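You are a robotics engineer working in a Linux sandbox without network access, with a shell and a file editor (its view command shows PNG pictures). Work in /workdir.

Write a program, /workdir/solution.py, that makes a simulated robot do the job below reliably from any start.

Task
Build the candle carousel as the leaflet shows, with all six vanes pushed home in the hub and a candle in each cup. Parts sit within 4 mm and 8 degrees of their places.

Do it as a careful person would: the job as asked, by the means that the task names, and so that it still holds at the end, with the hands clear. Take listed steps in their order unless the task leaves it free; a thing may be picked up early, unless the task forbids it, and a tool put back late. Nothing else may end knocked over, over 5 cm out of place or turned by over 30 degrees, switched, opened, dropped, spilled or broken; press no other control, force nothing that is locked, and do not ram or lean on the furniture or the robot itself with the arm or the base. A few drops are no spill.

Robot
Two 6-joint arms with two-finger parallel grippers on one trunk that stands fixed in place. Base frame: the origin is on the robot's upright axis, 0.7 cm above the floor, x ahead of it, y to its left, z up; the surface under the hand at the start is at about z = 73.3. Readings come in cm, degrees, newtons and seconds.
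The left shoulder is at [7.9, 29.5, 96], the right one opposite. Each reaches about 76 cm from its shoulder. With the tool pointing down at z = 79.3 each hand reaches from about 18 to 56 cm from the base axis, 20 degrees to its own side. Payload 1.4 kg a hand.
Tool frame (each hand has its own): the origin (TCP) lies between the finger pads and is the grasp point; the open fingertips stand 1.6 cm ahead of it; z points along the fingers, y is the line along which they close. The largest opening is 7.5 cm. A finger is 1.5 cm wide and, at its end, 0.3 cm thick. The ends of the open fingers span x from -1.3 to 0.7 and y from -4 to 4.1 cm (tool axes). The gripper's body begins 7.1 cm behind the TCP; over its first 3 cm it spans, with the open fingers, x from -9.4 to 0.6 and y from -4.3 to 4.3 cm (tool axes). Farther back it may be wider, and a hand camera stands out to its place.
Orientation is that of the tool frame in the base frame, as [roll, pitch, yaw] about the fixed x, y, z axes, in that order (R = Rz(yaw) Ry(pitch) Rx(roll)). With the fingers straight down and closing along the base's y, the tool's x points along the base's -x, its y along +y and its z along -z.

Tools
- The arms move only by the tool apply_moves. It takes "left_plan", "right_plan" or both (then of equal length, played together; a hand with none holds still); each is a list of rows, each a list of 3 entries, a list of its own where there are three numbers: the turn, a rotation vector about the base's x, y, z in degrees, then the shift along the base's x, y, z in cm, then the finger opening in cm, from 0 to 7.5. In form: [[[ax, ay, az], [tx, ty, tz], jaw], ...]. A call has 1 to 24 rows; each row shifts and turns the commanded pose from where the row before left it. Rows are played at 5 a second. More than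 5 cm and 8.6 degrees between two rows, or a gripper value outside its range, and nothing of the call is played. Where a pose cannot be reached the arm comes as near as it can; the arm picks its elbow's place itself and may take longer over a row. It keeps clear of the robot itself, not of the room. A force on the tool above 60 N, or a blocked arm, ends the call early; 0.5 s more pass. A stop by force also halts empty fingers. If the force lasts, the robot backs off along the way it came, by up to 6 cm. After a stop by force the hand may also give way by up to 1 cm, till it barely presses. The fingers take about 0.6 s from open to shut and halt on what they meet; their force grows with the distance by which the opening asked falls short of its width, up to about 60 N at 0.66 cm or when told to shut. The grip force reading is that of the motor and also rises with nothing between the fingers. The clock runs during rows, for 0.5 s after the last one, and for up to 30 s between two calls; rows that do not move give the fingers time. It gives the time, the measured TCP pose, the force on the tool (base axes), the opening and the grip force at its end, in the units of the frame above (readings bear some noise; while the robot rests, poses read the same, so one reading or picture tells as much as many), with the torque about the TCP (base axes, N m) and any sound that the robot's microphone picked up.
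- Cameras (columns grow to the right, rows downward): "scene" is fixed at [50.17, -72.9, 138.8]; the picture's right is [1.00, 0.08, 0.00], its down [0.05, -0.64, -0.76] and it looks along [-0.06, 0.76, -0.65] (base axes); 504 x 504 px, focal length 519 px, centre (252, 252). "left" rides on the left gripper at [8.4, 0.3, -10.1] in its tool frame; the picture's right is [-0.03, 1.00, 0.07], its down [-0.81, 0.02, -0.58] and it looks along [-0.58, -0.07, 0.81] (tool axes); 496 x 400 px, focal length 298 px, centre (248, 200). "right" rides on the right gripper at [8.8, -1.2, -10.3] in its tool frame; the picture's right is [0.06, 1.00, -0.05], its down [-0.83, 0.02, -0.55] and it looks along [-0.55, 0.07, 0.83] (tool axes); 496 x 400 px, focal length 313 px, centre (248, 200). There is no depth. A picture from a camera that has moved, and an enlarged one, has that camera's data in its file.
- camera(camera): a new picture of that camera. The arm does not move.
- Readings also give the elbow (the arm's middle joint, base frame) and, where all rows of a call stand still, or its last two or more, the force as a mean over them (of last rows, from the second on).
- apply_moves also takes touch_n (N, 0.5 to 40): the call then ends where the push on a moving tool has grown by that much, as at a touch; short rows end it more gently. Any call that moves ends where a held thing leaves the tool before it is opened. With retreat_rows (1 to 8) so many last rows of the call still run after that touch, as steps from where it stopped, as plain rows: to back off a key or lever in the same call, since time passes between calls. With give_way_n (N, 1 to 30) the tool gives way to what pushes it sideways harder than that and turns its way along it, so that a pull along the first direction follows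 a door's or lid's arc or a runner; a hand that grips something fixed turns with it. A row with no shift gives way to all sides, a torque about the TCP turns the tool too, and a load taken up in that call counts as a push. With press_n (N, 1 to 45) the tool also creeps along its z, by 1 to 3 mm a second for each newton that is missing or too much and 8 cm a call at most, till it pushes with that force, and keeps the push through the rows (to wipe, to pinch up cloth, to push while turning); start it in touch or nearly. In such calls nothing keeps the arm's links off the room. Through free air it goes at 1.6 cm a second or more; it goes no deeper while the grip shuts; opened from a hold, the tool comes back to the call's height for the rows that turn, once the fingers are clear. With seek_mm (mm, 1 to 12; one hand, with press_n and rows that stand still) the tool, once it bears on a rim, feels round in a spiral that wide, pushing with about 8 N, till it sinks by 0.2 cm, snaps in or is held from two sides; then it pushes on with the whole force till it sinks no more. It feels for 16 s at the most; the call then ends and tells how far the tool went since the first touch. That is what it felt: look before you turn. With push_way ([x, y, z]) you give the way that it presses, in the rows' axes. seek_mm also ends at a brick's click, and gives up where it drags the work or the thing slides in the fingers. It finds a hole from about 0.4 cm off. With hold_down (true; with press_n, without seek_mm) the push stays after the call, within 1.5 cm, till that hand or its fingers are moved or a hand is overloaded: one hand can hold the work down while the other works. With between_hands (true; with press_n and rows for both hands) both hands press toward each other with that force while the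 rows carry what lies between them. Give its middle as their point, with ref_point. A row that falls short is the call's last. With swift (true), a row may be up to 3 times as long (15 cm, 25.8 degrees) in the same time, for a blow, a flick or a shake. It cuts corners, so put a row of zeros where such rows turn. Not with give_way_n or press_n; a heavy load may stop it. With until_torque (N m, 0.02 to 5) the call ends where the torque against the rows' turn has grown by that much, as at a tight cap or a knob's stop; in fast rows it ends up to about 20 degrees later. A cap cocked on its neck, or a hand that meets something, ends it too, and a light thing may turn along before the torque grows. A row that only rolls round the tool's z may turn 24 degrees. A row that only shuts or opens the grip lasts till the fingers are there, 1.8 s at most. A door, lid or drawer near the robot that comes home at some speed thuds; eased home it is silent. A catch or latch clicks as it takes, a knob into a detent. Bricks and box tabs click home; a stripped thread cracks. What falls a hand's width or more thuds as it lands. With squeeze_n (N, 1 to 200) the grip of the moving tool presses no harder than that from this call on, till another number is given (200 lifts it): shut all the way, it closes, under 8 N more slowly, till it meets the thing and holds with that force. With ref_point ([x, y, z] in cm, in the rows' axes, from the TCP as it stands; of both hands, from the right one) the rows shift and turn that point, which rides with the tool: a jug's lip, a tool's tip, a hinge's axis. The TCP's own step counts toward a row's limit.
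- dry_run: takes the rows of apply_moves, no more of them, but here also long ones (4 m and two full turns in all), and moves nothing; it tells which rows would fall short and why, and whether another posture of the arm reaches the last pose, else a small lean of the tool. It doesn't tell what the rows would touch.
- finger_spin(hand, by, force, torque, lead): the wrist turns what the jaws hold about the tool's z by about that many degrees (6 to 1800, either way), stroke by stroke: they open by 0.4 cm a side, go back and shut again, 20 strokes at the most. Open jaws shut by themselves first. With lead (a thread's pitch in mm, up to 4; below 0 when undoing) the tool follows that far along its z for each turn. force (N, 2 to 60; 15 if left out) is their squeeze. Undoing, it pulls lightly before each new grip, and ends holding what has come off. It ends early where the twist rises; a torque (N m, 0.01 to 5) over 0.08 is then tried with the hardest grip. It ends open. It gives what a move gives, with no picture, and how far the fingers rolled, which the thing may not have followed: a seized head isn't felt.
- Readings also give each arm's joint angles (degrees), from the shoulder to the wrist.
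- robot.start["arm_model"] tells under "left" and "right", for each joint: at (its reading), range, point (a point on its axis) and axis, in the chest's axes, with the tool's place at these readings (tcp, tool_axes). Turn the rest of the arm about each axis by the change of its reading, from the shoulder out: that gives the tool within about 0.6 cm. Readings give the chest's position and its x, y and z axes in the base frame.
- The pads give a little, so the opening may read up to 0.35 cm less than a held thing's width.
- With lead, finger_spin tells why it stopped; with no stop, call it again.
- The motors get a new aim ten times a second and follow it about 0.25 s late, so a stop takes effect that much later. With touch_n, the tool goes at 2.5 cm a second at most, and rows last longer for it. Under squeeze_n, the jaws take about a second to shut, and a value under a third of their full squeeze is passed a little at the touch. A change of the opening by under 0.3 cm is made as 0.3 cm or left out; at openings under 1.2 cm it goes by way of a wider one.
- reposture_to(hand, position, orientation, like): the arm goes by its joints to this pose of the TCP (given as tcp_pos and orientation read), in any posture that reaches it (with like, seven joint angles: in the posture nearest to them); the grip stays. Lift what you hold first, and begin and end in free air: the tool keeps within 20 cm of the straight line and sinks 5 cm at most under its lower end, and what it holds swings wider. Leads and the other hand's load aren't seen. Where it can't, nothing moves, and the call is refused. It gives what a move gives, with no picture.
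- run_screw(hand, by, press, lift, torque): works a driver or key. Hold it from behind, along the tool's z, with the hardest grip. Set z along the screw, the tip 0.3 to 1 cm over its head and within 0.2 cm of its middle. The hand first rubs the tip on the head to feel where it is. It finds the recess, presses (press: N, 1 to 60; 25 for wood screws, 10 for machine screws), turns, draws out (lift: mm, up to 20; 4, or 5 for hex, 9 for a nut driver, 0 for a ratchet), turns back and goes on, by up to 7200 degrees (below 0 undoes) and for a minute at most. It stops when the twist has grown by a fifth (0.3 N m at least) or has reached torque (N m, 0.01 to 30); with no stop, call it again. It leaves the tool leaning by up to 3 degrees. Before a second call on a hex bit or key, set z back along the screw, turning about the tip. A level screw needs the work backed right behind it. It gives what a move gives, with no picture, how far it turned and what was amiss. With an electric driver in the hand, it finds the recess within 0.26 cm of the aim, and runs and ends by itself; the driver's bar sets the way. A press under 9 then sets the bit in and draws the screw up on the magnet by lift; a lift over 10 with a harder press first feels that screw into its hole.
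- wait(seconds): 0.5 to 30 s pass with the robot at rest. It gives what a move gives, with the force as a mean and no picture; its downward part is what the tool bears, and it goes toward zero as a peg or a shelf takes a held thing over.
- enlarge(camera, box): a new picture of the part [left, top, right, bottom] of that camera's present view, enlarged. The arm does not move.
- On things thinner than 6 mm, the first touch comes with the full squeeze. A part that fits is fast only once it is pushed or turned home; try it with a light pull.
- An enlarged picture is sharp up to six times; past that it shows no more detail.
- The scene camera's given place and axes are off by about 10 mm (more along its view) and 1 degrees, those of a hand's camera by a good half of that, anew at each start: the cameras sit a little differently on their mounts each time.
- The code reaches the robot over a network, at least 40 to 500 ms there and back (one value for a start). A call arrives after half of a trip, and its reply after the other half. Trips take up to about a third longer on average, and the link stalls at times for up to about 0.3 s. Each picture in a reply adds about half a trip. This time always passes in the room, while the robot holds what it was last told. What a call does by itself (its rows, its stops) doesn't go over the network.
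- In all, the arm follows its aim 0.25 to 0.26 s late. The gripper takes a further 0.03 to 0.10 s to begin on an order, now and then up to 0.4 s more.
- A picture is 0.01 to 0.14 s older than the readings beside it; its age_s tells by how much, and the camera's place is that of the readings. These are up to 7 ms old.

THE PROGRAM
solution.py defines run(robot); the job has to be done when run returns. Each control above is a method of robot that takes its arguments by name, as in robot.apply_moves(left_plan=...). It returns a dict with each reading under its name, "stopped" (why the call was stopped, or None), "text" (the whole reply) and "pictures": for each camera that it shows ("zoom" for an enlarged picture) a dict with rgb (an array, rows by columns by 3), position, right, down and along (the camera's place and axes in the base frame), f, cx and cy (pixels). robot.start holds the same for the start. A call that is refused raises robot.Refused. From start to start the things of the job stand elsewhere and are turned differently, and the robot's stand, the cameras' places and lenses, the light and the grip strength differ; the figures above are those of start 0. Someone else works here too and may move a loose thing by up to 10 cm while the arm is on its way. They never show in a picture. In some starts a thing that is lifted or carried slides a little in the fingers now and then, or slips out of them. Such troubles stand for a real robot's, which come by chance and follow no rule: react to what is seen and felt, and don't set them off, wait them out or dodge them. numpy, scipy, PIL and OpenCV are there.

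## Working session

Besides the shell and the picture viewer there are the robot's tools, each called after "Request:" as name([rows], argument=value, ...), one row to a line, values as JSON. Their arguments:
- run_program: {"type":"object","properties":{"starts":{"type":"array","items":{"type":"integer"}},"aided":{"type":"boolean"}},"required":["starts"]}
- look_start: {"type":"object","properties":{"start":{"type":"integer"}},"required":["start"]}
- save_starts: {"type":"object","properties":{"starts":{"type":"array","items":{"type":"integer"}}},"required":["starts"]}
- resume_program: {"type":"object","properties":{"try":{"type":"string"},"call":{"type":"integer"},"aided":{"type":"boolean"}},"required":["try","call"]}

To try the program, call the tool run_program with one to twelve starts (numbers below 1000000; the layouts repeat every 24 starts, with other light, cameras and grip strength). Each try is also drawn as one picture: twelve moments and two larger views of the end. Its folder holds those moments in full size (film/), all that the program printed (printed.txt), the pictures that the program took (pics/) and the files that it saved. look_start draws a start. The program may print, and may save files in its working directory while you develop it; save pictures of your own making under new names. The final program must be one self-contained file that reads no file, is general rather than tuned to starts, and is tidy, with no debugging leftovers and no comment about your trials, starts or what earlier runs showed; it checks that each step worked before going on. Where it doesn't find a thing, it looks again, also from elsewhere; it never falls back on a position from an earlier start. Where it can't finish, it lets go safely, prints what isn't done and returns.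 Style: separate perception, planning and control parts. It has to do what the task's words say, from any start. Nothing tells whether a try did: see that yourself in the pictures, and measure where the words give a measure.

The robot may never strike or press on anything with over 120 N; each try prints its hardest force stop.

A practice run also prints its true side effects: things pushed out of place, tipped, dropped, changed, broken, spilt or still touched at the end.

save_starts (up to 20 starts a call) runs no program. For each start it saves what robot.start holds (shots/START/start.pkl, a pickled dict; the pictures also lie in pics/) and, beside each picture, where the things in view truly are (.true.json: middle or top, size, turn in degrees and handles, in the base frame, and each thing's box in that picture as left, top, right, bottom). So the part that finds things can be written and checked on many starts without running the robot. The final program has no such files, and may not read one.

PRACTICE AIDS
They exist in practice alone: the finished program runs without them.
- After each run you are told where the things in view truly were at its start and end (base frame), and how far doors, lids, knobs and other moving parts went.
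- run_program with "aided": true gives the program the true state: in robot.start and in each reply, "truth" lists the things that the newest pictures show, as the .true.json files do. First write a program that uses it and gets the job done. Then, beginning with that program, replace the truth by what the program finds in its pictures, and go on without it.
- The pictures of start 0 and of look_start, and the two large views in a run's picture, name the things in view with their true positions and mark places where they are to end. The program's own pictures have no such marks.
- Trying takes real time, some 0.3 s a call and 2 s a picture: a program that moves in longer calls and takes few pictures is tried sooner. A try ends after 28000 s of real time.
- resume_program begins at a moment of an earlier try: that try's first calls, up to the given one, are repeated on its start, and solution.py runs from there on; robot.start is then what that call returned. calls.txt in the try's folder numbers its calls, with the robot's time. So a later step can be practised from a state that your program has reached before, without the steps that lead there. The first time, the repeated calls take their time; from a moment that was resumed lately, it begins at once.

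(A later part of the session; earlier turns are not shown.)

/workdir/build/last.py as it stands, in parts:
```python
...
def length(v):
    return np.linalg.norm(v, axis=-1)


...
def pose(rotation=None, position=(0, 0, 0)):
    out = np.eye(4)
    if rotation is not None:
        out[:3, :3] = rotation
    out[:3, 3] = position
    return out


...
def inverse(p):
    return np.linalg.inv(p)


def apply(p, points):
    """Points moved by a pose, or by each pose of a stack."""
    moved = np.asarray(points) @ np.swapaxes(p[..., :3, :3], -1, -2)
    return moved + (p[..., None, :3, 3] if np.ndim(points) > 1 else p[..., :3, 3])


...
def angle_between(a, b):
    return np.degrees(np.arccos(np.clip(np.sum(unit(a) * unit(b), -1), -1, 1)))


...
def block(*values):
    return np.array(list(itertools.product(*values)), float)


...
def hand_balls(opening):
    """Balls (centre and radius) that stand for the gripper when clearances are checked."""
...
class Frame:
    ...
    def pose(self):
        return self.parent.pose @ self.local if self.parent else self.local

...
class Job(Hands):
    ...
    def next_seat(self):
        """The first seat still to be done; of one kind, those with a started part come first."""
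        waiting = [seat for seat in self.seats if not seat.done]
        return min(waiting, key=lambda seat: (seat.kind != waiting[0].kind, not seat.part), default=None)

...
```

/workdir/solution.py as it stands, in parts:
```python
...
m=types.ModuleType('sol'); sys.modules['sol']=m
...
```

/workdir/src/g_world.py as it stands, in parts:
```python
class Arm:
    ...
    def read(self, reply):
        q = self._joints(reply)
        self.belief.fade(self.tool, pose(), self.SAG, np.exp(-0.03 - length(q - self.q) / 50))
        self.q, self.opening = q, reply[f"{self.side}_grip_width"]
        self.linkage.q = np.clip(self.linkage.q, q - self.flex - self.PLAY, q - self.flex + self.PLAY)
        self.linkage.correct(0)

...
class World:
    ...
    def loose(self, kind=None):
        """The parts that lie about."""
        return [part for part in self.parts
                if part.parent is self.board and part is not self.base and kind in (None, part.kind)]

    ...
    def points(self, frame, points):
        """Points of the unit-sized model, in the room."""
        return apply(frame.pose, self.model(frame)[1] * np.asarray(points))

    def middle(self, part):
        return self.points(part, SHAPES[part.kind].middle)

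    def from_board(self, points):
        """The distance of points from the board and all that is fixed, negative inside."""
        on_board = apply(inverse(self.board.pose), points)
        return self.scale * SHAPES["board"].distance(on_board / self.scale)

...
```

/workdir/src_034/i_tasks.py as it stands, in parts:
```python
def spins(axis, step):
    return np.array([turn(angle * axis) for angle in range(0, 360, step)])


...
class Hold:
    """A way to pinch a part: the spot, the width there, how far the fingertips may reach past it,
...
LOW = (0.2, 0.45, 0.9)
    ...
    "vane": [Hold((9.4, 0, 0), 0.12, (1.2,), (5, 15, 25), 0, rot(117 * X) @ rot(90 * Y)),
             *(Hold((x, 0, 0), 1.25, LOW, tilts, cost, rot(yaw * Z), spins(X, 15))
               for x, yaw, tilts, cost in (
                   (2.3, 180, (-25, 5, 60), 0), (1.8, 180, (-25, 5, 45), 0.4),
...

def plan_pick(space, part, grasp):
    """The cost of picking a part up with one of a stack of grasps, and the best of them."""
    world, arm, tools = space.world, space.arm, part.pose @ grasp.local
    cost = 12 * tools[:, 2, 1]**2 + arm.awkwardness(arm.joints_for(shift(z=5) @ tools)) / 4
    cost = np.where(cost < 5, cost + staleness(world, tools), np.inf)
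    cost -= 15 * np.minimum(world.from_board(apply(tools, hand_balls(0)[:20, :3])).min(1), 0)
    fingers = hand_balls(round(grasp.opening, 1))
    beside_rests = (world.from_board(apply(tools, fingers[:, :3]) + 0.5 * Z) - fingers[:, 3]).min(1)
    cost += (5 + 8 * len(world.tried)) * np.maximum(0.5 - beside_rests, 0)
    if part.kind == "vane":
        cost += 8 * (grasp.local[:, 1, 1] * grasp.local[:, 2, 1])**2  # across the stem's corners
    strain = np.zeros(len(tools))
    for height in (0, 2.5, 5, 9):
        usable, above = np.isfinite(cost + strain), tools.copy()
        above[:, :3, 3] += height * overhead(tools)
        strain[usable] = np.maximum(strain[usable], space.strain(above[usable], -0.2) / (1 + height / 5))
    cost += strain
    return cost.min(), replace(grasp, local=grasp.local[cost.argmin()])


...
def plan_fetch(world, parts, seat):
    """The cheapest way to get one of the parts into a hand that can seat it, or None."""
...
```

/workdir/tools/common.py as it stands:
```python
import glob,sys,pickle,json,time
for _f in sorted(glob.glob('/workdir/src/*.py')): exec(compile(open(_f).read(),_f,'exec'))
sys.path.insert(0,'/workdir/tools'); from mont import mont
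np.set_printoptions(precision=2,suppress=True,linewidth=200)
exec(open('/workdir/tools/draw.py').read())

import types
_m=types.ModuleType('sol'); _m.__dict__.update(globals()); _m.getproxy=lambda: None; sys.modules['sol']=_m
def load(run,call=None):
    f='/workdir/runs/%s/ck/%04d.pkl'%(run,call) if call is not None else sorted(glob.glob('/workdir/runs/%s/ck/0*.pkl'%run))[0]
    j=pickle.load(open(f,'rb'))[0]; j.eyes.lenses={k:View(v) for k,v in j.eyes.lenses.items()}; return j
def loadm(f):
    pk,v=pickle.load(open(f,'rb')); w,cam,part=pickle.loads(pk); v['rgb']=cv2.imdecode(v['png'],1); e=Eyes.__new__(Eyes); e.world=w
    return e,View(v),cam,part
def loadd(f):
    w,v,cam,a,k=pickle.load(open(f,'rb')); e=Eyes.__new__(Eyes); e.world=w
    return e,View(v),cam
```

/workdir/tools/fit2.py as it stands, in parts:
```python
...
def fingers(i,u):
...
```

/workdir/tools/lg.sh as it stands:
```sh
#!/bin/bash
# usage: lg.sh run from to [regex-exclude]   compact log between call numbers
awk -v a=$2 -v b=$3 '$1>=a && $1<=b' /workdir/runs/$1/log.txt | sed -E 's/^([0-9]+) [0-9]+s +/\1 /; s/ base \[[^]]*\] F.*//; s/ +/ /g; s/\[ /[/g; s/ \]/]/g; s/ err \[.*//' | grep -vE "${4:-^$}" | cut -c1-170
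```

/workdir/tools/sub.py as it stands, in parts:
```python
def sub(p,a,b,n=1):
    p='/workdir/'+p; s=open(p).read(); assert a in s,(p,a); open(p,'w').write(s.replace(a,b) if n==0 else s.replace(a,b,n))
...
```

```bash
cd /workdir; o=runs/034_start247/o; p=runs/034_start259/o; python tools/mont.py /tmp/m.png 4 0.8 $o/1177_right.jpg $o/1188_right.jpg $o/1241_right.jpg $o/1446_right.jpg $p/1249_right.jpg $p/1260_right.jpg $p/1307_right.jpg $p/1341_right.jpg; cat src/c_kit.py
```

```text
# The kit at unit size. Every part's z is up as it is built in; a vane's x runs from its tenon.
PLATE_TOP, PIN_TOP, CUP_TOP, CUP_FLOOR = 1.72, 3.3, 3.07, 1.97
CUPS = block((-5.01, 5.01), (-5.98, 5.98), (0,))
POST_SPACING = 6.935
POST_SHOULDERS, POST_TOP = (1.26, 14.75), 16.05
TURNTABLE_REST, SHAFT_TOP = 2.04, 18.66
BRIDGE_THICKNESS = 1.15
HUB_FLAT, HUB_THICKNESS, HUB_BORE = 2.5, 2.26, 2.11
TENON = 1.225
BOARD_THICKNESS, TABLE_EDGE = 0.85, -28.0


def board_shape():
    """The board with its post holder and vane rests, the table, and room for the leaflet."""
    shape = Shape(1.5).faceted(block((-40.44, 40.44), (-17.8, 12.05), (-BOARD_THICKNESS, 0)), PLAIN)
    shape.step = 0.6
    shape.faceted(block((-36.59, -27.92), (5.26, 8.34), (0, 1.55)), BROWN, creases=False)
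    for at in block((17.13, 31.1), (-11.49, -2.83, 5.82), (0,)):
        shape.faceted(at + block((-2.8, 2.8), (-0.41, 0.41), (0, 1.37)), BROWN, creases=False)
    table = block((-150, 150), (-150, 150), (-20, -BOARD_THICKNESS))
    leaflet = np.vstack([block((-31, 24), (18, 45), (4,)), block((-31, 24), (28,), (26,))])
    return shape.solid(table).solid(leaflet)


def base_shape():
    shape = Shape(1.0).turned([(9.61, 0), (9.61, 1.5), (9.4, PLATE_TOP)], BROWN)
    shape.step = 0.3
    shape.turned([(0.29, PLATE_TOP), (0.29, 3.15), (0.15, PIN_TOP)], PLAIN)
    for cup in CUPS:
        shape.turned([(1.74, 1.92), (1.74, 1.97), (1.138, 1.97), (1.138, CUP_TOP)], BRASS, cup, [3])
        shape.hole(cup + (CUP_TOP - 0.08) * Z, 0.882)
    for x in (-POST_SPACING, POST_SPACING):
        shape.hole((x, 0, PLATE_TOP - 0.07), 0.44)
    return shape


def turntable_shape():
    shape = Shape(0.3).turned([(4.445, 0), (4.445, 1.51)], WHITE, creases=[1])
    shape.turned([(0.72, 1.51), (0.72, 10.4), (0.28, 10.79)], WOOD)
    shape.turned([(0.282, 10.79), (0.282, 18.5), (0.14, SHAFT_TOP)], BRASS)
    for angle in (90, 210, 330):
        shape.turned([(1.095, 2.18), (0.03, 6.44)], GREEN, 2.987 * level(angle))
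    return shape


def candle_shape():
    return Shape(0.15).turned([(0.77, 0), (0.87, 0.1), (0.87, 4.79), (0.42, 5.25)], WAX)


def post_shape():
    low, high = POST_SHOULDERS
    shape = Shape(0.25).turned(
        [(0.82, low), (0.82, 2.41), (0.605, 2.78), (0.79, 3.25), (0.615, 3.61), (0.806, 7.93),
         (0.65, 12.41), (0.81, 12.95), (0.64, 13.4), (0.82, 13.9), (0.82, high)], RED)
    shape.step = 0.15
    shape.turned([(0.32, 0), (0.44, 0.12), (0.44, low)], WOOD)
    return shape.turned([(0.44, high), (0.44, POST_TOP - 0.12), (0.32, POST_TOP)], WOOD)


def bridge_shape():
    shape = Shape().faceted(block((-8.28, 8.28), (-1.245, 1.245), (0, BRIDGE_THICKNESS)), GREEN)
    for x in (-POST_SPACING, POST_SPACING):
        shape.hole((x, 0, BRIDGE_THICKNESS - 0.08), 0.453)
    return shape.hole((0, 0, BRIDGE_THICKNESS - 0.13), 0.341)


def hub_shape():
    ring = level(np.arange(30, 360, 60)) * HUB_FLAT / np.cos(np.pi / 6)
    shape = Shape(0.15).faceted(np.vstack([ring, ring + HUB_THICKNESS * Z]), RED)
    shape.turned([(0.683, HUB_THICKNESS), (0.683, 3.43), (0.783, 3.83), (0.24, 4.66)], WOOD)
    socket = block((HUB_FLAT - 0.08,), (-0.427, 0.427), (-0.295, 0.295))[[0, 1, 3, 2, 0]]
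    for angle in range(0, 360, 60):
        shape.mark((socket + HUB_THICKNESS / 2 * Z) @ rot(angle * Z).T, level(angle))
    return shape


def vane_shape():
    shape = Shape(0.2).faceted(np.vstack([block((0,), (-0.32, 0.32), (-0.2, 0.2)), block(
        (0.12, TENON), (-0.42, 0.42), (-0.295, 0.295))]), WOOD)
    shape.faceted(block((TENON, 7.51), (-0.53, 0.53), (-0.46, 0.46)), WOOD)
    blade = np.vstack([block((x,), (-w, w), (-0.06, 0.06))
                       for x, w in ((4.08, 1.08), (10.275, 2.135), (11.24, 1.165))])
    return shape.faceted(blade @ rot(27 * X).T, WOOD, creases=False)


SHAPES = {"board": board_shape(), "base": base_shape(), "turntable": turntable_shape(),
          "candle": candle_shape(), "post": post_shape(), "bridge": bridge_shape(),
          "hub": hub_shape(), "vane": vane_shape()}


# A finger in the tool's frame: for each z, the x of its back edge and the y of its two faces.
FINGER = np.array([(-6.1, -7.7, 0.36, 2.38), (-5.0, -6.63, 0.31, 2.35), (-1.0, -3.06, 0.12, 0.74),
                   (1.55, -0.58, 0.0, 0.31), (1.68, -0.4, 0.0, 0.25)])
FINGER_FRONT = 0.61


def finger_edges(opening, side):
    """A finger's inner back, inner front and outer front edges, from the root to the tip."""
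    z, back, inner, outer = FINGER.T
    front = np.full(len(z), FINGER_FRONT)
    return [np.c_[x, side * (y + opening / 2), z]
            for x, y in ((back, inner), (0.49 - 0.025 * z, inner), (front, outer))]


@lru_cache(64)
def hand_shape(opening):
    shape = Shape(0.2).solid(block((-9.4, 0.9), (-6, 6), (-17, -5.9)))
    for side in (1, -1):
        back, front, outer = finger_edges(opening, side)
        for rows in (slice(0, 3), slice(2, 5)):
            shape.solid(np.vstack([back[rows], front[rows], outer[rows]]))
        shape.mark(back, -side * Y, side * Y - X, paint=GREY)
        shape.mark(outer, X, side * Y - X, paint=GREY).mark(front[1:3], X, -side * Y)
        shape.mark(np.array([back[-1], front[-1], outer[-1]]), X, Z, paint=GREY)
    return shape


@lru_cache(64)
def hand_balls(opening):
    """Balls (centre and radius) that stand for the gripper when clearances are checked."""
    balls = []
    for side, z in itertools.product((1, -1), (1.6, 1.1, 0.5, -0.2, -1, -2, -3, -4, -5)):
        back, inner, outer = (np.interp(z, FINGER[:, 0], column) for column in FINGER.T[1:])
        radius = (outer - inner) / 2
        count = int((FINGER_FRONT - back) / (0.4 + radius)) + 2
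        balls += [(x, side * (opening / 2 + inner + radius), z, radius)
                  for x in np.linspace(back + radius, FINGER_FRONT - radius, count)]
    balls += [(*at, 1.7) for at in block((-8, -5.6, -3.2, -0.8), (-3.3, -1.1, 1.1, 3.3), (-7.9,))]
    balls += [(-4.4, 0, z, 3.8) for z in (-11, -14, -17)]
    return np.array(balls)
```

View /tmp/m.png

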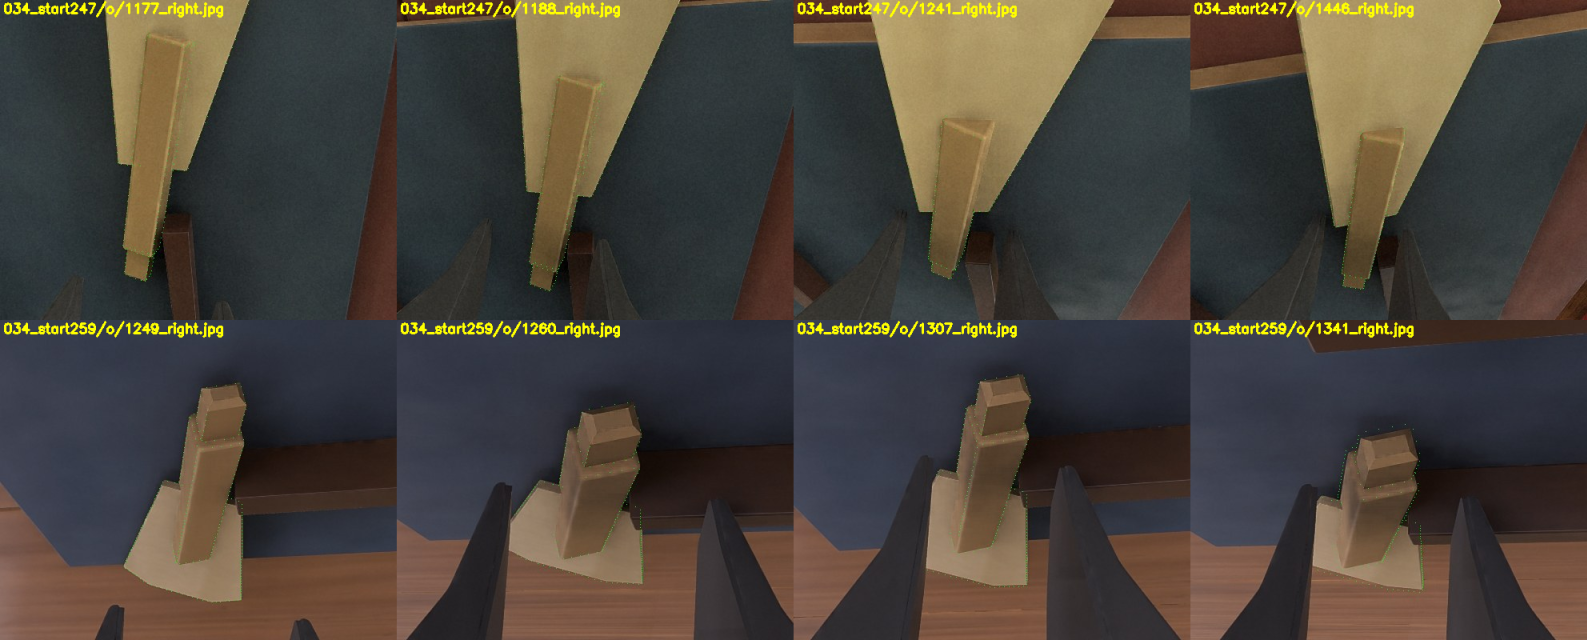

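```bash
cd /workdir; cat tools/draw.py; ls runs/034_start259/ck | awk '{print}' | grep -E "^(12|13|m12|m13)" | tr '\n' ' '; ls runs/034_start259/pics | sed -n '1,3p;400,404p'; ls runs/034_start259/pics | wc -l;  cat > /tmp/c.py <<'E'
exec(open('/workdir/tools/common.py').read())
ims=[]
for run,c,at in (('034_start259',1266,(55,-30)),('034_start259',1312,(56,-30)),('034_start247',1193,(40,-26)),('034_start247',1243,(40,-26))):
    j=load(run,c); w=j.world; R=w.arms[1]; v=min(w.loose('vane'),key=lambda p:length(w.middle(p)[:2]-at))
    B=inverse(w.board.pose); cen=apply(B,v.pose[:3,3]+3*v.pose[:3,0]); S=24; im=np.full((400,400,3),255,np.uint8)
    px=lambda p:(int(200+S*(p[0]-cen[0])),int(200-S*(p[1]-cen[1])))
    for at in block((17.13, 31.1), (-11.49, -2.83, 5.82), (0,)):
        cv2.rectangle(im,px(w.scale*(at+(-2.8,-.41,0))),px(w.scale*(at+(2.8,.41,0))),(0,60,120),-1)
    for p in apply(B,w.points(v,SHAPES['vane'].cloud)): cv2.circle(im,px(p),1,(0,170,200),-1)
    hb=hand_balls(round(R.opening,1))
    for p,r in zip(apply(B@R.tool.pose,hb[:,:3]),hb[:,3]):
        if p[2]<2.2: cv2.circle(im,px(p),int(r*S),(0,0,255) if p[2]<1.6 else (200,150,150),1)
    print(run,c,'tip z',apply(B@R.tool.pose,hb[:,:3])[:,2].min(),'stem z',cen[2],'from board',(w.from_board(apply(R.tool.pose,hb[:,:3]))-hb[:,3]).min())
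    ims.append(im)
cv2.imwrite('/tmp/m.png',np.hstack(ims))
E
timeout 100 python /tmp/c.py
```

```text
def draw(eyes,view,camera,parts=None,colour=(0,255,0),im=None):
    w=eyes.world
    if im is None: im=np.ascontiguousarray(view.rgb[:,:,::-1])
    for p in (w.parts if parts is None else parts):
        sh,sc=(SHAPES[p.kind],w.scale) if p.kind!='tool' else (hand_shape([a for a in w.arms if a.tool is p][0].opening),1)
        m=Matcher(view,sh,inverse(camera.pose)@p.pose,sc,np.eye(7),eyes.cover(camera,p) if p.kind!='tool' else None)
        o=m.visible(np.zeros(7),250)
        if len(o[0]):
            for u,v in np.round(m.trace(np.zeros(7),o)[0]).astype(int): im[v,u]=colour
    return im
def kind_of(name): return name.split()[-1]
1246.pkl 1266.pkl 1270.pkl 1289.pkl 1293.pkl 1312.pkl 1326.pkl m1368_tool.pkl 000_left.json
000_left.png
000_right.json
1514_zoom.png
1515_zoom.json
1515_zoom.png
152_zoom.json
152_zoom.png
924
034_start259 1266 tip z 1.242657367829792 stem z 0.5682135925126488 from board -0.09906650408643393
034_start259 1312 tip z 1.1362552613833874 stem z 0.5161408579445634 from board -0.05145930668482214
034_start247 1193 tip z 1.3544480807811181 stem z 0.4440771975913407 from board -0.1421204532364599
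034_start247 1243 tip z 0.25673246742900746 stem z 0.6106037156604174 from board -0.2811807815818704
```

View /tmp/m.png

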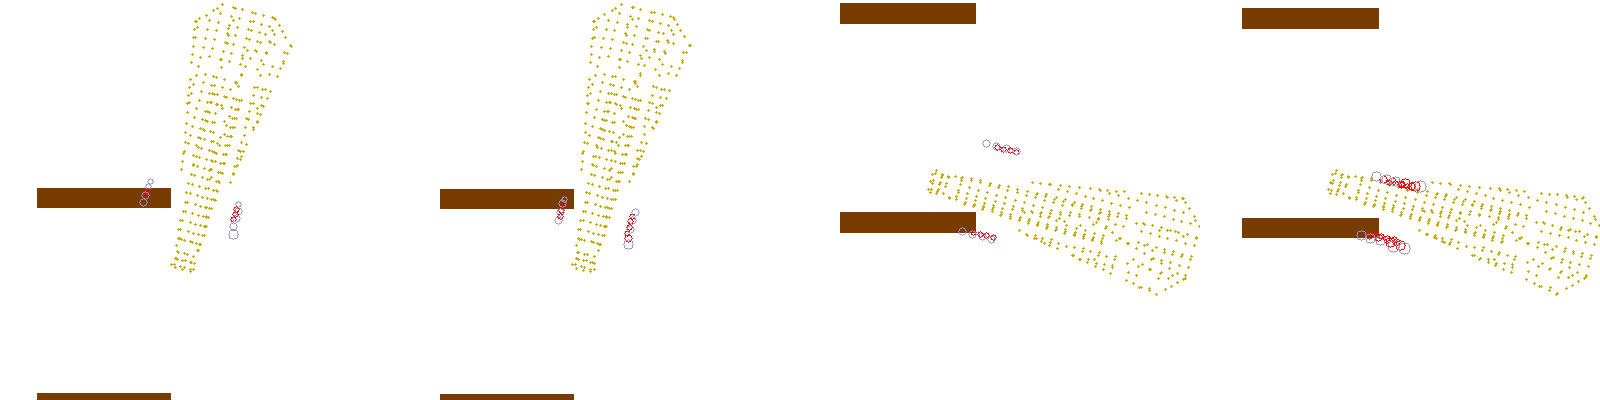

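```bash
cd /workdir; cat > /tmp/e.py <<'E'
exec(open('/workdir/tools/sub.py').read())
sub('src/i_tasks.py','''    fingers = hand_balls(round(grasp.opening, 1))
    beside_rests = (world.from_board(apply(tools, fingers[:, :3]) + 0.5 * Z) - fingers[:, 3]).min(1)
    cost += (5 + 8 * len(world.tried)) * np.maximum(0.5 - beside_rests, 0)
''','''    closing = [from_rests(world, tools, opening)
               for opening in np.linspace(grasp.opening, grasp.width, 3)]
    cost += (5 + 8 * len(world.tried)) * np.maximum(0.5 - closing[0], 0)
    cost += 80 * np.maximum(0.15 - np.min(closing, 0), 0)
''')
sub('src/i_tasks.py','''def plan_pick(space''','''def from_rests(world, tools, opening):
    """How far the fingertips keep from the rests that stand up from the board."""
    balls = hand_balls(round(opening, 1))
    tips = balls[balls[:, 2] > -1.5]
    return (world.from_board(apply(tools, tips[:, :3]) + 0.5 * Z) - tips[:, 3]).min(1)


def plan_pick(space''')
sub('src/i_tasks.py','''             *(Hold((x, 0, 0), 1.25, LOW, tilts, cost, rot(yaw * Z), spins(X, 15))
''','''             *(Hold((0.6, 0, 0), 0.95, LOW[:2], (-25, 10, 45), 4, rot(yaw * Z), spins(X, 15))
               for yaw in (0, 180)),
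             *(Hold((x, 0, 0), 1.25, LOW, tilts, cost, rot(yaw * Z), spins(X, 15))
''')
E
python /tmp/e.py; cat > /tmp/c.py <<'E'
exec(open('/workdir/tools/common.py').read())
ims=[]
for run,c,at in (('034_start259',1246,(55,-30)),('034_start247',1174,(40,-26)),('034_start255',1329,(26,-9)),('034_start247',1174,(65,-15))):
    j=load(run,c); w=j.world; v=min(w.loose('vane'),key=lambda p:length(w.middle(p)[:2]-at)); w.tried.clear()
    t=time.time(); p=plan_fetch(w,[v],j.next_seat()); T=v.pose@p.grasp.local
    print(run,p.cost,p.arm.side,p.staged,p.grasp.hold.spot,p.grasp.play,angle_between(T[:3,2],-Z),time.time()-t)
    B=inverse(w.board.pose); cen=apply(B,v.pose[:3,3]+3*v.pose[:3,0]); S=24; im=np.full((400,400,3),255,np.uint8)
    px=lambda p:(int(200+S*(p[0]-cen[0])),int(200-S*(p[1]-cen[1])))
    for at in block((17.13, 31.1), (-11.49, -2.83, 5.82), (0,)):
        cv2.rectangle(im,px(w.scale*(at+(-2.8,-.41,0))),px(w.scale*(at+(2.8,.41,0))),(0,60,120),-1)
    for q in apply(B,w.points(v,SHAPES['vane'].cloud)): cv2.circle(im,px(q),1,(0,170,200),-1)
    hb=hand_balls(round(p.grasp.opening,1))
    for q,r in zip(apply(B@T,hb[:,:3]),hb[:,3]):
        if q[2]<2.2: cv2.circle(im,px(q),int(r*S),(0,0,255) if q[2]<1.6 else (200,150,150),1)
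    ims.append(im)
cv2.imwrite('/tmp/m.png',np.hstack(ims))
E
timeout 300 python /tmp/c.py; tools/lg.sh 034_start251 405 436 "regain|inspected|vet|discover|CHECKPOINT" | cut -c1-130;  tools/lg.sh 034_start251 1398 1425 "regain|inspected|vet|discover|CHECKPOINT" | cut -c1-130; tools/lg.sh 034_start253 1295 1315 "regain|inspected|vet|discover|CHECKPOINT" | cut -c1-130
```

```text
034_start259 16.368796956452567 right False (0.6, 0, 0) 2.2 5.573320490258047 5.916647434234619
034_start247 47.27175784193611 right False (3.2, 0, 0) 2.2 21.544897168388847 14.35209321975708
034_start255 14.302598615339011 right False (2.75, 0, 0) 1.3 18.02942573486666 8.472614526748657
034_start247 35.23221165758918 right False (2.75, 0, 0) 0.7 35.47987682843436 8.01491117477417
405 glide left 1 [63.1 18.18 79.59] q [-13. 59. 61. 25. 7. -16.]
410 glide left 2 [44.03 -12.15 97.34] q [-46. 24. 113. -40. -15. 19.]
411 see left candle True q0.91 n50 s1 [-0.01 0.05 -0.13 1.36 1.07 0.71]
411 TAKE right candle [44.84 -13.85 97.44] cost 0.0 tilt 51 yaw 0 [0. 0. 3.3] [-0.33 0. 0.56]
413 glide right 1 [43.92 -18.58 101.23] q [-2. 29. 74. 70. 49. 3.]
414 see left candle True q0.96 n50 s0 [0. 0.01 -0.04 -0.12 -0.01 -0.95]
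414 see left tool True q0.96 n98 s28 [0.16 0.22 0.69 0.8 0.87 -0.05]
415 see right tool True q0.76 n134 s3 [-0.01 -0.03 0.03 0.27 -0.23 0.11]
415 see right candle False q0.26 n52 s8 [0.09 -0.1 0.08 0.07 0.03 -0.06]
417 glide right 1 [44.36 -16.33 98.93] q [2. 28. 81. 58. 48. 10.]
418 see left candle True q0.93 n51 s0 [-0. -0. 0. 0.04 -0.01 0.51]
418 see left tool True q0.86 n148 s12 [0.08 0.18 0.04 0.23 0.5 -0.19]
419 see right tool True q0.73 n142 s15 [-0.05 0.11 -0.05 0.47 -0.23 0.12]
419 see right candle False q0.35 n47 s8 [0.09 -0.22 0.13 0.35 4.77 -3.91]
419 steer 0 True 0.6->0.6 [-0.18 -0.04 0.19 0.18 -0.12 0.24]
421 glide right 1 [44.65 -14.89 98.13] q [3. 28. 83. 53. 48. 12.]
427 steer 6 False 5.4->1.4 [-0.11 0.21 0.02 0.43 0.85 0.72]
428 see left candle True q0.97 n50 s1 [0. -0. 0. 0.03 -0.21 -0.24]
428 see left tool True q0.86 n156 s22 [-0.25 0.02 0.39 -0.12 0.29 -0.26]
429 see right tool True q0.74 n138 s5 [-0.02 -0.04 0.05 0.35 -0.16 -0.02]
429 see right candle False q0.41 n45 s19 [0.13 -0.26 0.15 0.2 4.53 -3.49]
435 steer 6 False 6.6->2.8 [-0.35 0.28 -0.08 0.67 2.01 0.88]
435 * tool grasping [0.06 -0.71 0.54 -1.43 -2.84 -1.75]
435 TROUBLE the fingers do not get to the candle ['step', 'fit_from_above', 'fetch', 'hand_over', '<lambda>', 'close_on']
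1398 see right vane True q0.95 n185 s1 [-0.17 0.09 -0.01 -0.21 0.32 -0.13]
1400 glide right 1 [56.26 -34.98 78.56] q [-14. 46. 98. -2. 33. -32.]
1401 see right vane True q0.87 n187 s2 [-0.01 -0.01 0.06 -0.35 0.04 -0.05]
1401 steer 0 True 0.3->0.3 [0.02 -0.05 -0.29 0.44 0.47 -0.07]
1403 glide right 1 [56.3 -34.9 77.53] q [-14. 47. 98. -3. 33. -32.]
1408 steer 5 False 4.6->3.4 [-0.19 -0.11 -0.52 -0.68 0.67 0.16]
1409 see right vane True q0.67 n186 s2 [-0.08 0.03 0.03 -0.03 0.1 0.11]
1414 steer 5 False 3.3->3.0 [-0.11 -0.13 -0.47 -0.94 0.61 0.37]
1414 * tool grasping [0.09 0.12 0.45 0.94 -0.61 -0.37]
1415 grip 0 0.65 44.7
1415 TROUBLE the fingers did not close on the vane ['step', 'fit_vane', 'fetch', 'pick_up', '<lambda>', 'close_on']
1416 grip 2.84 2.86 0.0
1418 glide right 1 [53.21 -37.34 80.26] q [-18. 39. 105. -2. 36. -35.]
1419 see scene board True q0.62 n256 s5 [0. -0. 0.03 0.01 0.07 0.07]
1420 see scene base True q0.73 n99 s0 [0.12 -0.07 0.07 -0. -0.32 -0.29]
1420 PLAN 33.3 right relay (9.4, 0, 0) 6.3s
1420 TAKE right vane [60.41 -32.35 75.79] cost 7.9 tilt 20 yaw 31 [1.8 0. 0.] [0.03 0. 1.49]
1422 glide right 2 [56.89 -35.07 81.82] q [-7. 62. 47. 59. 13. -38.]
1423 see right vane True q0.93 n177 s14 [-0.68 0.64 0.39 0.46 -1.83 1.29]
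1425 glide right 1 [57.86 -35.19 78.89] q [-7. 67. 44. 56. 12. -35.]
1296 glide right 1 [28.74 -21.22 79.92] q [28. 21. 125. 46. 4. -89.]
1301 glide right 2 [44.28 -23.87 87.11] q [0. 46. 69. 74. 12. 39.]
1302 see right vane True q0.94 n124 s4 [-0.03 0.17 0.05 -6.65 -2.02 -1.78]
1302 TAKE left vane [41.59 -21.46 86.13] cost 0.1 tilt 88 yaw -67 [9.4 0. 0.] [-0.33 0. 0.56]
1302 TROUBLE the left arm does not reach ['step', 'fit_vane', 'fetch', 'hand_over', '<lambda>', 'close_on', 'go', 'move', 'route']
1304 see scene board True q1.00 n274 s1 [0. -0.01 0.01 -0. 0.01 0.02]
1305 see scene base True q0.83 n117 s2 [-0.26 0.39 -0.12 0.01 0.13 0.41]
1305 PLAN 12.0 right relay (9.4, 0, 0) 0.4s
1307 glide right 1 [28.14 -24.02 86.99] q [-9. 25. 116. 64. 25. 44.]
1308 see right vane True q0.94 n125 s0 [0.02 -0.01 0.12 -0.39 0.14 -0.2]
1308 TAKE left vane [26.24 -20.8 87.43] cost 0.1 tilt 71 yaw -105 [9.4 0. 0.] [-0.33 0. 0.56]
1314 glide left 4 [24.34 -12.61 91.52] q [-68. 14. 142. -53. -12. 55.]
1315 see right vane True q0.95 n126 s0 [0.01 0.01 -0.01 -0.07 0.24 0.02]
```

View /tmp/m.png

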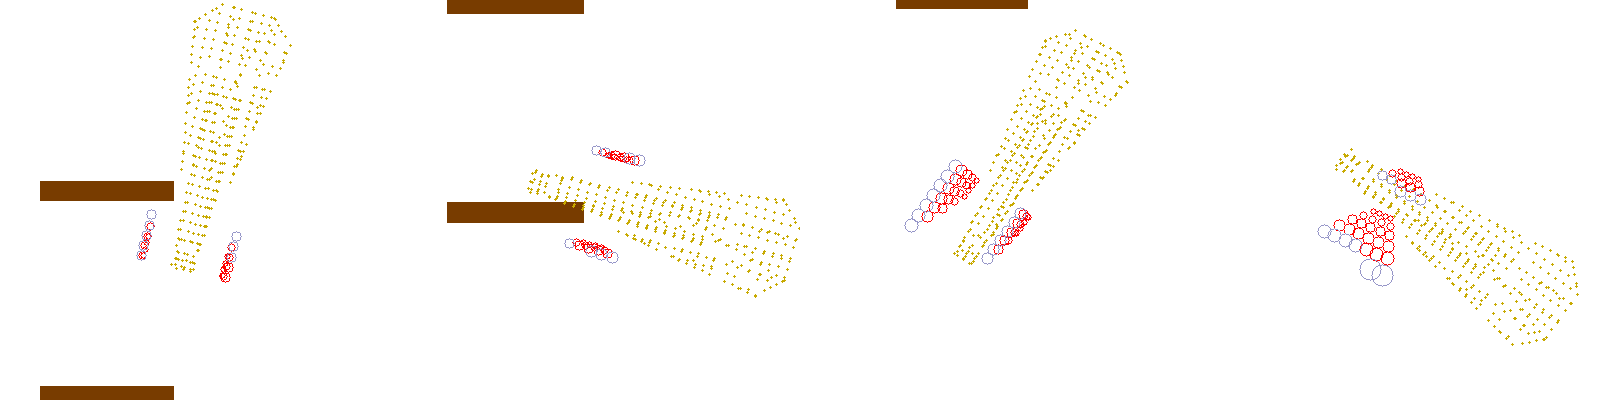

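```bash
cd /workdir; sed -n 1,120p src/a_geom.py; cat src/b_shapes.py src/d_view.py; tools/ov.sh 034_start251 4 0.8 414 415 428 429 1398 1409 1423 1426
```

```text
import heapq
import itertools
from contextlib import suppress
from dataclasses import dataclass, replace
from functools import cache, cached_property, lru_cache, partial

import cv2
import numpy as np
from scipy.linalg import block_diag
from scipy.sparse.csgraph import dijkstra
from scipy.spatial import ConvexHull, cKDTree
from scipy.spatial.transform import Rotation

# ----------------------------------------------------------------------------------------
# Geometry. Lengths are in cm and angles in degrees; a pose is a 4 x 4 matrix.
# ----------------------------------------------------------------------------------------

X, Y, Z = np.eye(3)


def unit(v):
    v = np.asarray(v, float)
    return v / np.maximum(np.linalg.norm(v, axis=-1, keepdims=True), 1e-12)


def length(v):
    return np.linalg.norm(v, axis=-1)


def wrap(angle, period=360.0):
    return (angle + period / 2) % period - period / 2


def skew(v):
    return np.array([[0, -v[2], v[1]], [v[2], 0, -v[0]], [-v[1], v[0], 0]])


def rot(vector):
    """Rotation matrix of a rotation vector."""
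    vector = np.radians(vector)
    angle = max(np.sqrt(vector @ vector), 1e-9)
    k = skew(vector / angle)
    return np.eye(3) + np.sin(angle) * k + (1 - np.cos(angle)) * k @ k


def rotvec(matrix):
    return Rotation.from_matrix(matrix[..., :3, :3]).as_rotvec(degrees=True)


def pose(rotation=None, position=(0, 0, 0)):
    out = np.eye(4)
    if rotation is not None:
        out[:3, :3] = rotation
    out[:3, 3] = position
    return out


def shift(x=0.0, y=0.0, z=0.0):
    return pose(None, (x, y, z))


def turn(vector, about=(0, 0, 0)):
    """Pose that turns by a rotation vector about a point."""
    r = rot(vector)
    return pose(r, np.asarray(about) - r @ about)


def inverse(p):
    return np.linalg.inv(p)


def apply(p, points):
    """Points moved by a pose, or by each pose of a stack."""
    moved = np.asarray(points) @ np.swapaxes(p[..., :3, :3], -1, -2)
    return moved + (p[..., None, :3, 3] if np.ndim(points) > 1 else p[..., :3, 3])


def heading(v):
    return np.degrees(np.arctan2(v[..., 1], v[..., 0]))


def level(angle):
    """Level unit vector with the given heading."""
    a = np.radians(angle)
    return np.stack([np.cos(a), np.sin(a), np.zeros_like(a)], -1)


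def angle_between(a, b):
    return np.degrees(np.arccos(np.clip(np.sum(unit(a) * unit(b), -1), -1, 1)))


def nudge(p, step):
    """Shift a pose by step[:3] and turn it about its own origin by step[3:], in outer axes."""
    return pose(rot(step[3:]) @ p[:3, :3], p[:3, 3] + step[:3])


def gap(a, b):
    """The nudge that takes pose a to pose b."""
    return np.r_[b[:3, 3] - a[:3, 3], rotvec(b[:3, :3] @ a[:3, :3].T)]


def between(a, b, share):
    return nudge(a, gap(a, b) * share)


def spun_like(p, other):
    """A pose turned about its own z to agree with a similar one."""
    return p @ turn(rotvec(inverse(p) @ other) * Z)


def carry(arm, axes=np.eye(3)):
    """Matrix that restates a nudge for a point at the given arm, and then in other axes."""
    return np.block([[axes, -axes @ np.radians(skew(arm))], [np.zeros((3, 3)), axes]])


def pointing(position, yaw=0.0, tilt=0.0):
    """Tool pose with the fingers down, then raised by `tilt` toward the heading `yaw`."""
    return pose(rot(yaw * Z) @ rot((180 - tilt) * Y), position)


# ----------------------------------------------------------------------------------------
# Models: the shapes of the kit's parts and of the hand.
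# ----------------------------------------------------------------------------------------

PLAIN, WOOD, WAX, RED, GREEN, WHITE, BRASS, BROWN, GREY = range(9)


def spaced(a, b, step):
    """Evenly spaced points between two points, the ends left out."""
    a, b = np.asarray(a, float), np.asarray(b, float)
    n = max(1, int(round(length(b - a) / step)))
    return a + (b - a) * ((np.arange(n) + 0.5) / n)[:, None]


def block(*values):
    return np.array(list(itertools.product(*values)), float)


def thinned(points, step):
    return points[np.unique(np.round(points / step), axis=0, return_index=True)[1]]


class Shape:
    """A union of convex solids, with the edges that a camera can see on it."""

    def __init__(self, step=0.25):
        self.step = step
        self.edges = np.zeros((0, 14))  # point, direction, two face normals, crease flag, paint
        self.flanks = np.zeros((0, 7))  # axis point, radius, normal (radial, axial), paint
        self.planes = np.zeros((0, 4))
        self.firsts = []
        self.triangles = []
        self.corners = np.zeros((0, 3))
        self.middle, self.radius = np.zeros(3), 0.0

    def _add_edges(self, points, *rest):
        columns = [np.broadcast_to(c, (len(points), np.shape(c)[-1])) for c in rest]
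        self.edges = np.vstack([self.edges, np.hstack([points] + columns)])

    def solid(self, corners):
        """Add a convex solid that hides and obstructs, but has no edges to be matched."""
        hull = ConvexHull(corners)
        self.firsts.append(len(self.planes))
        self.planes = np.vstack([self.planes, np.unique(hull.equations.round(5), axis=0)])
        self.triangles += list(hull.points[hull.simplices])
        self.corners = np.vstack([self.corners, hull.points[hull.vertices]])
        self.middle = (self.corners.min(0) + self.corners.max(0)) / 2
        self.radius = length(self.corners - self.middle).max()
        return self

    def faceted(self, corners, paint, creases=True):
        hull = ConvexHull(corners)
        for a, others in enumerate(hull.neighbors):
            for b in others[others > a]:
                na, nb = hull.equations[a, :3], hull.equations[b, :3]
                if na @ nb < 0.999:
                    p, q = hull.points[np.intersect1d(hull.simplices[a], hull.simplices[b])]
                    self._add_edges(spaced(p, q, self.step), unit(q - p), na, nb,
                                    [creases and na @ nb < 0.3], [paint])
        return self.solid(corners)

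    def turned(self, profile, paint, at=(0, 0, 0), creases=()):
        """Add a body of revolution; the profile lists (radius, height) from the bottom up."""
        profile = np.array([(0, profile[0][1]), *profile, (0, profile[-1][1])], float)
        normals = unit(np.diff(profile, axis=0))[:, ::-1] * (1, -1)
        for i, (r, z) in enumerate(profile[1:-1]):
            count = max(8, int(2 * np.pi * r / self.step))
            out = level(np.arange(count) * 360 / count)
            na, nb = (n[0] * out + n[1] * Z for n in normals[i:i + 2])
            self._add_edges(at + r * out + z * Z, np.cross(Z, out), na, nb, [i in creases], [paint])
        ring = level(np.arange(0, 360, 15 if profile[:, 0].max() > 3 else 36))
        for a, b, normal in zip(profile, profile[1:], normals):
            if normal[0] > 0.1:
                self.solid(np.vstack([at + r * ring + z * Z for r, z in (a, b)]))
                rows = [[*(at + z * Z), r, *normal, paint] for r, z in spaced(a, b, self.step)]
                self.flanks = np.vstack([self.flanks, rows])
        return self

    def mark(self, line, *normals, paint=PLAIN):
        """Add a visible line on one face, such as the rim of a hole, or between two faces."""
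        for p, q in zip(line, line[1:]):
            self._add_edges(spaced(p, q, self.step), unit(q - p), normals[0], normals[-1],
                            [True], [paint])
        return self

    def hole(self, at, radius):
        return self.mark(at + radius * level(np.arange(0, 361, 20)), Z)

    @cached_property
    def cloud(self):
        """Points all over the surface."""
        points = [self.corners]
        for triangle in self.triangles:
            n = int(length(triangle - triangle[[1, 2, 0]]).max() / 0.4) + 1
            a, b = np.triu_indices(n + 1)
            points.append(np.c_[a, b - a, n - b] @ triangle / n)
        return thinned(np.vstack(points), 0.4)

    def outline(self, eye):
        """Visible edge points, their directions, outward normals (0 at creases) and paints."""
        e = self.edges
        sight = unit(eye - e[:, :3])
        a, b = np.sum(sight * e[:, 6:9], 1), np.sum(sight * e[:, 9:12], 1)
        rim = a * b < 0
        keep = rim | ((np.minimum(a, b) > 0.15) & (e[:, 12] > 0))
        found = [np.c_[e[:, :6], (e[:, 6:9] + e[:, 9:12]) * rim[:, None], e[:, 13]][keep]]
        f = self.flanks
        sight = eye - f[:, :3]
        cosine = (f[:, 3] - f[:, 5] / f[:, 4] * sight[:, 2]) / (length(sight[:, :2]) + 1e-9)
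        seen = np.abs(cosine) < 0.98
        f, azimuth, spread = f[seen], heading(sight[seen]), np.degrees(np.arccos(cosine[seen]))
        for out in (level(azimuth + spread), level(azimuth - spread)):
            found.append(np.c_[f[:, :3] + f[:, 3:4] * out, f[:, 4:5] * Z - f[:, 5:6] * out,
                               f[:, 4:5] * out + f[:, 5:6] * Z, f[:, 6]])
        found = np.vstack(found)
        found = found[~self.hides(found[:, :3], eye)]
        return found[:, :3], found[:, 3:6], found[:, 6:9], found[:, 9].astype(int)

    def hides(self, points, eye, grow=-0.015):
        """Which points have this shape between them and the eye."""
        start = points + 0.25 * unit(eye - points)
        a = (start @ self.planes[:, :3].T + self.planes[:, 3] - grow).astype(np.float32)
        slope = (self.planes @ np.r_[eye, 1] - grow).astype(np.float32) - a + np.float32(1e-7)
        share = -a / slope
        enter = np.maximum.reduceat(np.where(slope < 0, share, 0), self.firsts, axis=1)
        leave = np.minimum.reduceat(np.where(slope > 0, share, 1), self.firsts, axis=1)
        return (np.maximum(enter, 0) < np.minimum(leave, 1)).any(1)

    def distance(self, points):
        """A lower bound on the distance of points from the shape, negative inside it."""
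        outside = points @ self.planes[:, :3].T + self.planes[:, 3]
        return np.maximum.reduceat(outside, self.firsts, axis=-1).min(-1)


# ----------------------------------------------------------------------------------------
# Perception: pictures, fitting shapes to them, and one joint estimate of where things are.
# ----------------------------------------------------------------------------------------

# Each paint's hue and its leeway, then its least and greatest saturation.
PAINTS = {PLAIN: (0, 181, 0, 1), WOOD: (40, 26, 0.1, 0.75), WAX: (42, 24, 0.35, 1),
          RED: (3, 24, 0.42, 1), GREEN: (125, 55, 0.1, 1), WHITE: (0, 181, 0, 0.3),
          BRASS: (42, 24, 0.2, 1), BROWN: (20, 40, 0.05, 1), GREY: (0, 181, 0, 0.3)}


class View:
    """One picture with its lens; the camera's pose is kept elsewhere."""

    def __init__(self, picture):
        self.rgb = picture["rgb"]
        self.f = picture["f"]
        self.centre = np.array([picture["cx"], picture["cy"]]) - 0.5
        self.size = np.array(self.rgb.shape[1::-1])
        levels = cv2.GaussianBlur(self.rgb.astype(np.float32), (0, 0), 0.9)
        around = cv2.GaussianBlur(levels, (0, 0), 4) + 20
        gx, gy = (cv2.Scharr(levels, -1, i, 1 - i) / (32 * around) for i in (1, 0))
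        gx, gy = (cv2.transform(g, 1.6 * np.eye(3) - 1 / 3) for g in (gx, gy))
        self.tensor = cv2.merge([cv2.transform(g, np.ones((1, 3)))
                                 for g in (gx * gx, gx * gy, gy * gy)])
        hue, saturation, _ = cv2.split(cv2.cvtColor(levels, cv2.COLOR_RGB2HSV))
        by_hue = sum((abs(wrap(np.arange(361) - middle)) < leeway) << paint
                     for paint, (middle, leeway, _, _) in PAINTS.items())
        by_saturation = sum((abs(np.linspace(0, 1, 101) - (low + high) / 2) <= (high - low) / 2)
                            << paint for paint, (_, _, low, high) in PAINTS.items())
        self.paints = np.uint16(by_hue[np.int16(hue)] & by_saturation[np.int16(saturation * 100)])

    @cached_property
    def halved(self):
        cx, cy = (self.centre + 0.5) / 2
        rgb = cv2.resize(self.rgb, None, fx=0.5, fy=0.5, interpolation=cv2.INTER_AREA)
        return View({"rgb": rgb, "f": self.f / 2, "cx": cx, "cy": cy})

    def pixels(self, points):
        return self.centre + self.f * points[..., :2] / np.maximum(points[..., 2:], 0.5)

    def rays(self, pixels):
        return np.c_[(pixels - self.centre) / self.f, np.ones(len(pixels))]

    def shows(self, pixels, border=3):
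        return np.all((pixels > border) & (pixels < self.size - 1 - border), -1)

    def contrast(self, pixels, normals):
        """Strength of the edges across the given normals; pixels is a 2-d array of points."""
        t = cv2.remap(self.tensor, np.float32(pixels), None, cv2.INTER_LINEAR)
        nx, ny = np.moveaxis(np.float32(normals), -1, 0)
        across = t[..., 0] * nx * nx + 2 * t[..., 1] * nx * ny + t[..., 2] * ny * ny
        return np.sqrt(np.abs(across)) - np.sqrt(np.abs(t[..., 0] + t[..., 2] - across))

    def painted(self, pixels, paint):
        """A weight that is low where the colour can't be the given paint."""
        flags = cv2.remap(self.paints, np.float32(pixels), None, cv2.INTER_NEAREST)
        return np.float32([0.2, 1])[(flags >> np.uint16(paint)) & 1]

    def likeness(self, pixels, normals, paint):
        """How much the picture looks like the border of something with the given paint."""
        c = np.maximum(self.contrast(pixels, normals), 0)
        return c / (c + 0.04) * self.painted(pixels - 2.5 * normals, paint)

    def edges_near(self, pixels, normals, paint, reach):
        """Offsets and strengths of the edges met along each normal."""
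        steps = np.arange(-reach - 1, reach + 2.0)
        line = pixels[:, None] + steps[:, None] * normals[:, None]
        aside = (normals[:, ::-1] * (1, -1))[:, None]
        c = sum(self.contrast(line + k * aside, normals[:, None]) for k in (-1.3, 0, 1.3)) / 3
        before, here, after = c[:, :-2], c[:, 1:-1], c[:, 2:]
        peak = (here > before) & (here >= after) & (here > 0.008)
        offsets = steps[1:-1] + peak * 0.5 * (after - before) / (2 * here - before - after + 1e-9)
        inside = self.painted(line[:, 1:-1] - 2.5 * normals[:, None], paint[:, None])
        return offsets, peak * here / (np.abs(here) + 0.04) * inside

    def seeds(self, paint, step, reach):
        """Pixels on a grid that have the given paint and a strong edge within reach."""
        strong = np.uint8(self.tensor[..., 0] + self.tensor[..., 2] > 0.04**2)
        near = cv2.dilate(strong, np.ones((2 * reach + 1,) * 2))
        return step * np.argwhere(((self.paints >> paint) & near)[::step, ::step])[:, ::-1]


def camera_pose(picture):
    return pose(np.array([picture[k] for k in ("right", "down", "along")]).T, picture["position"])
```

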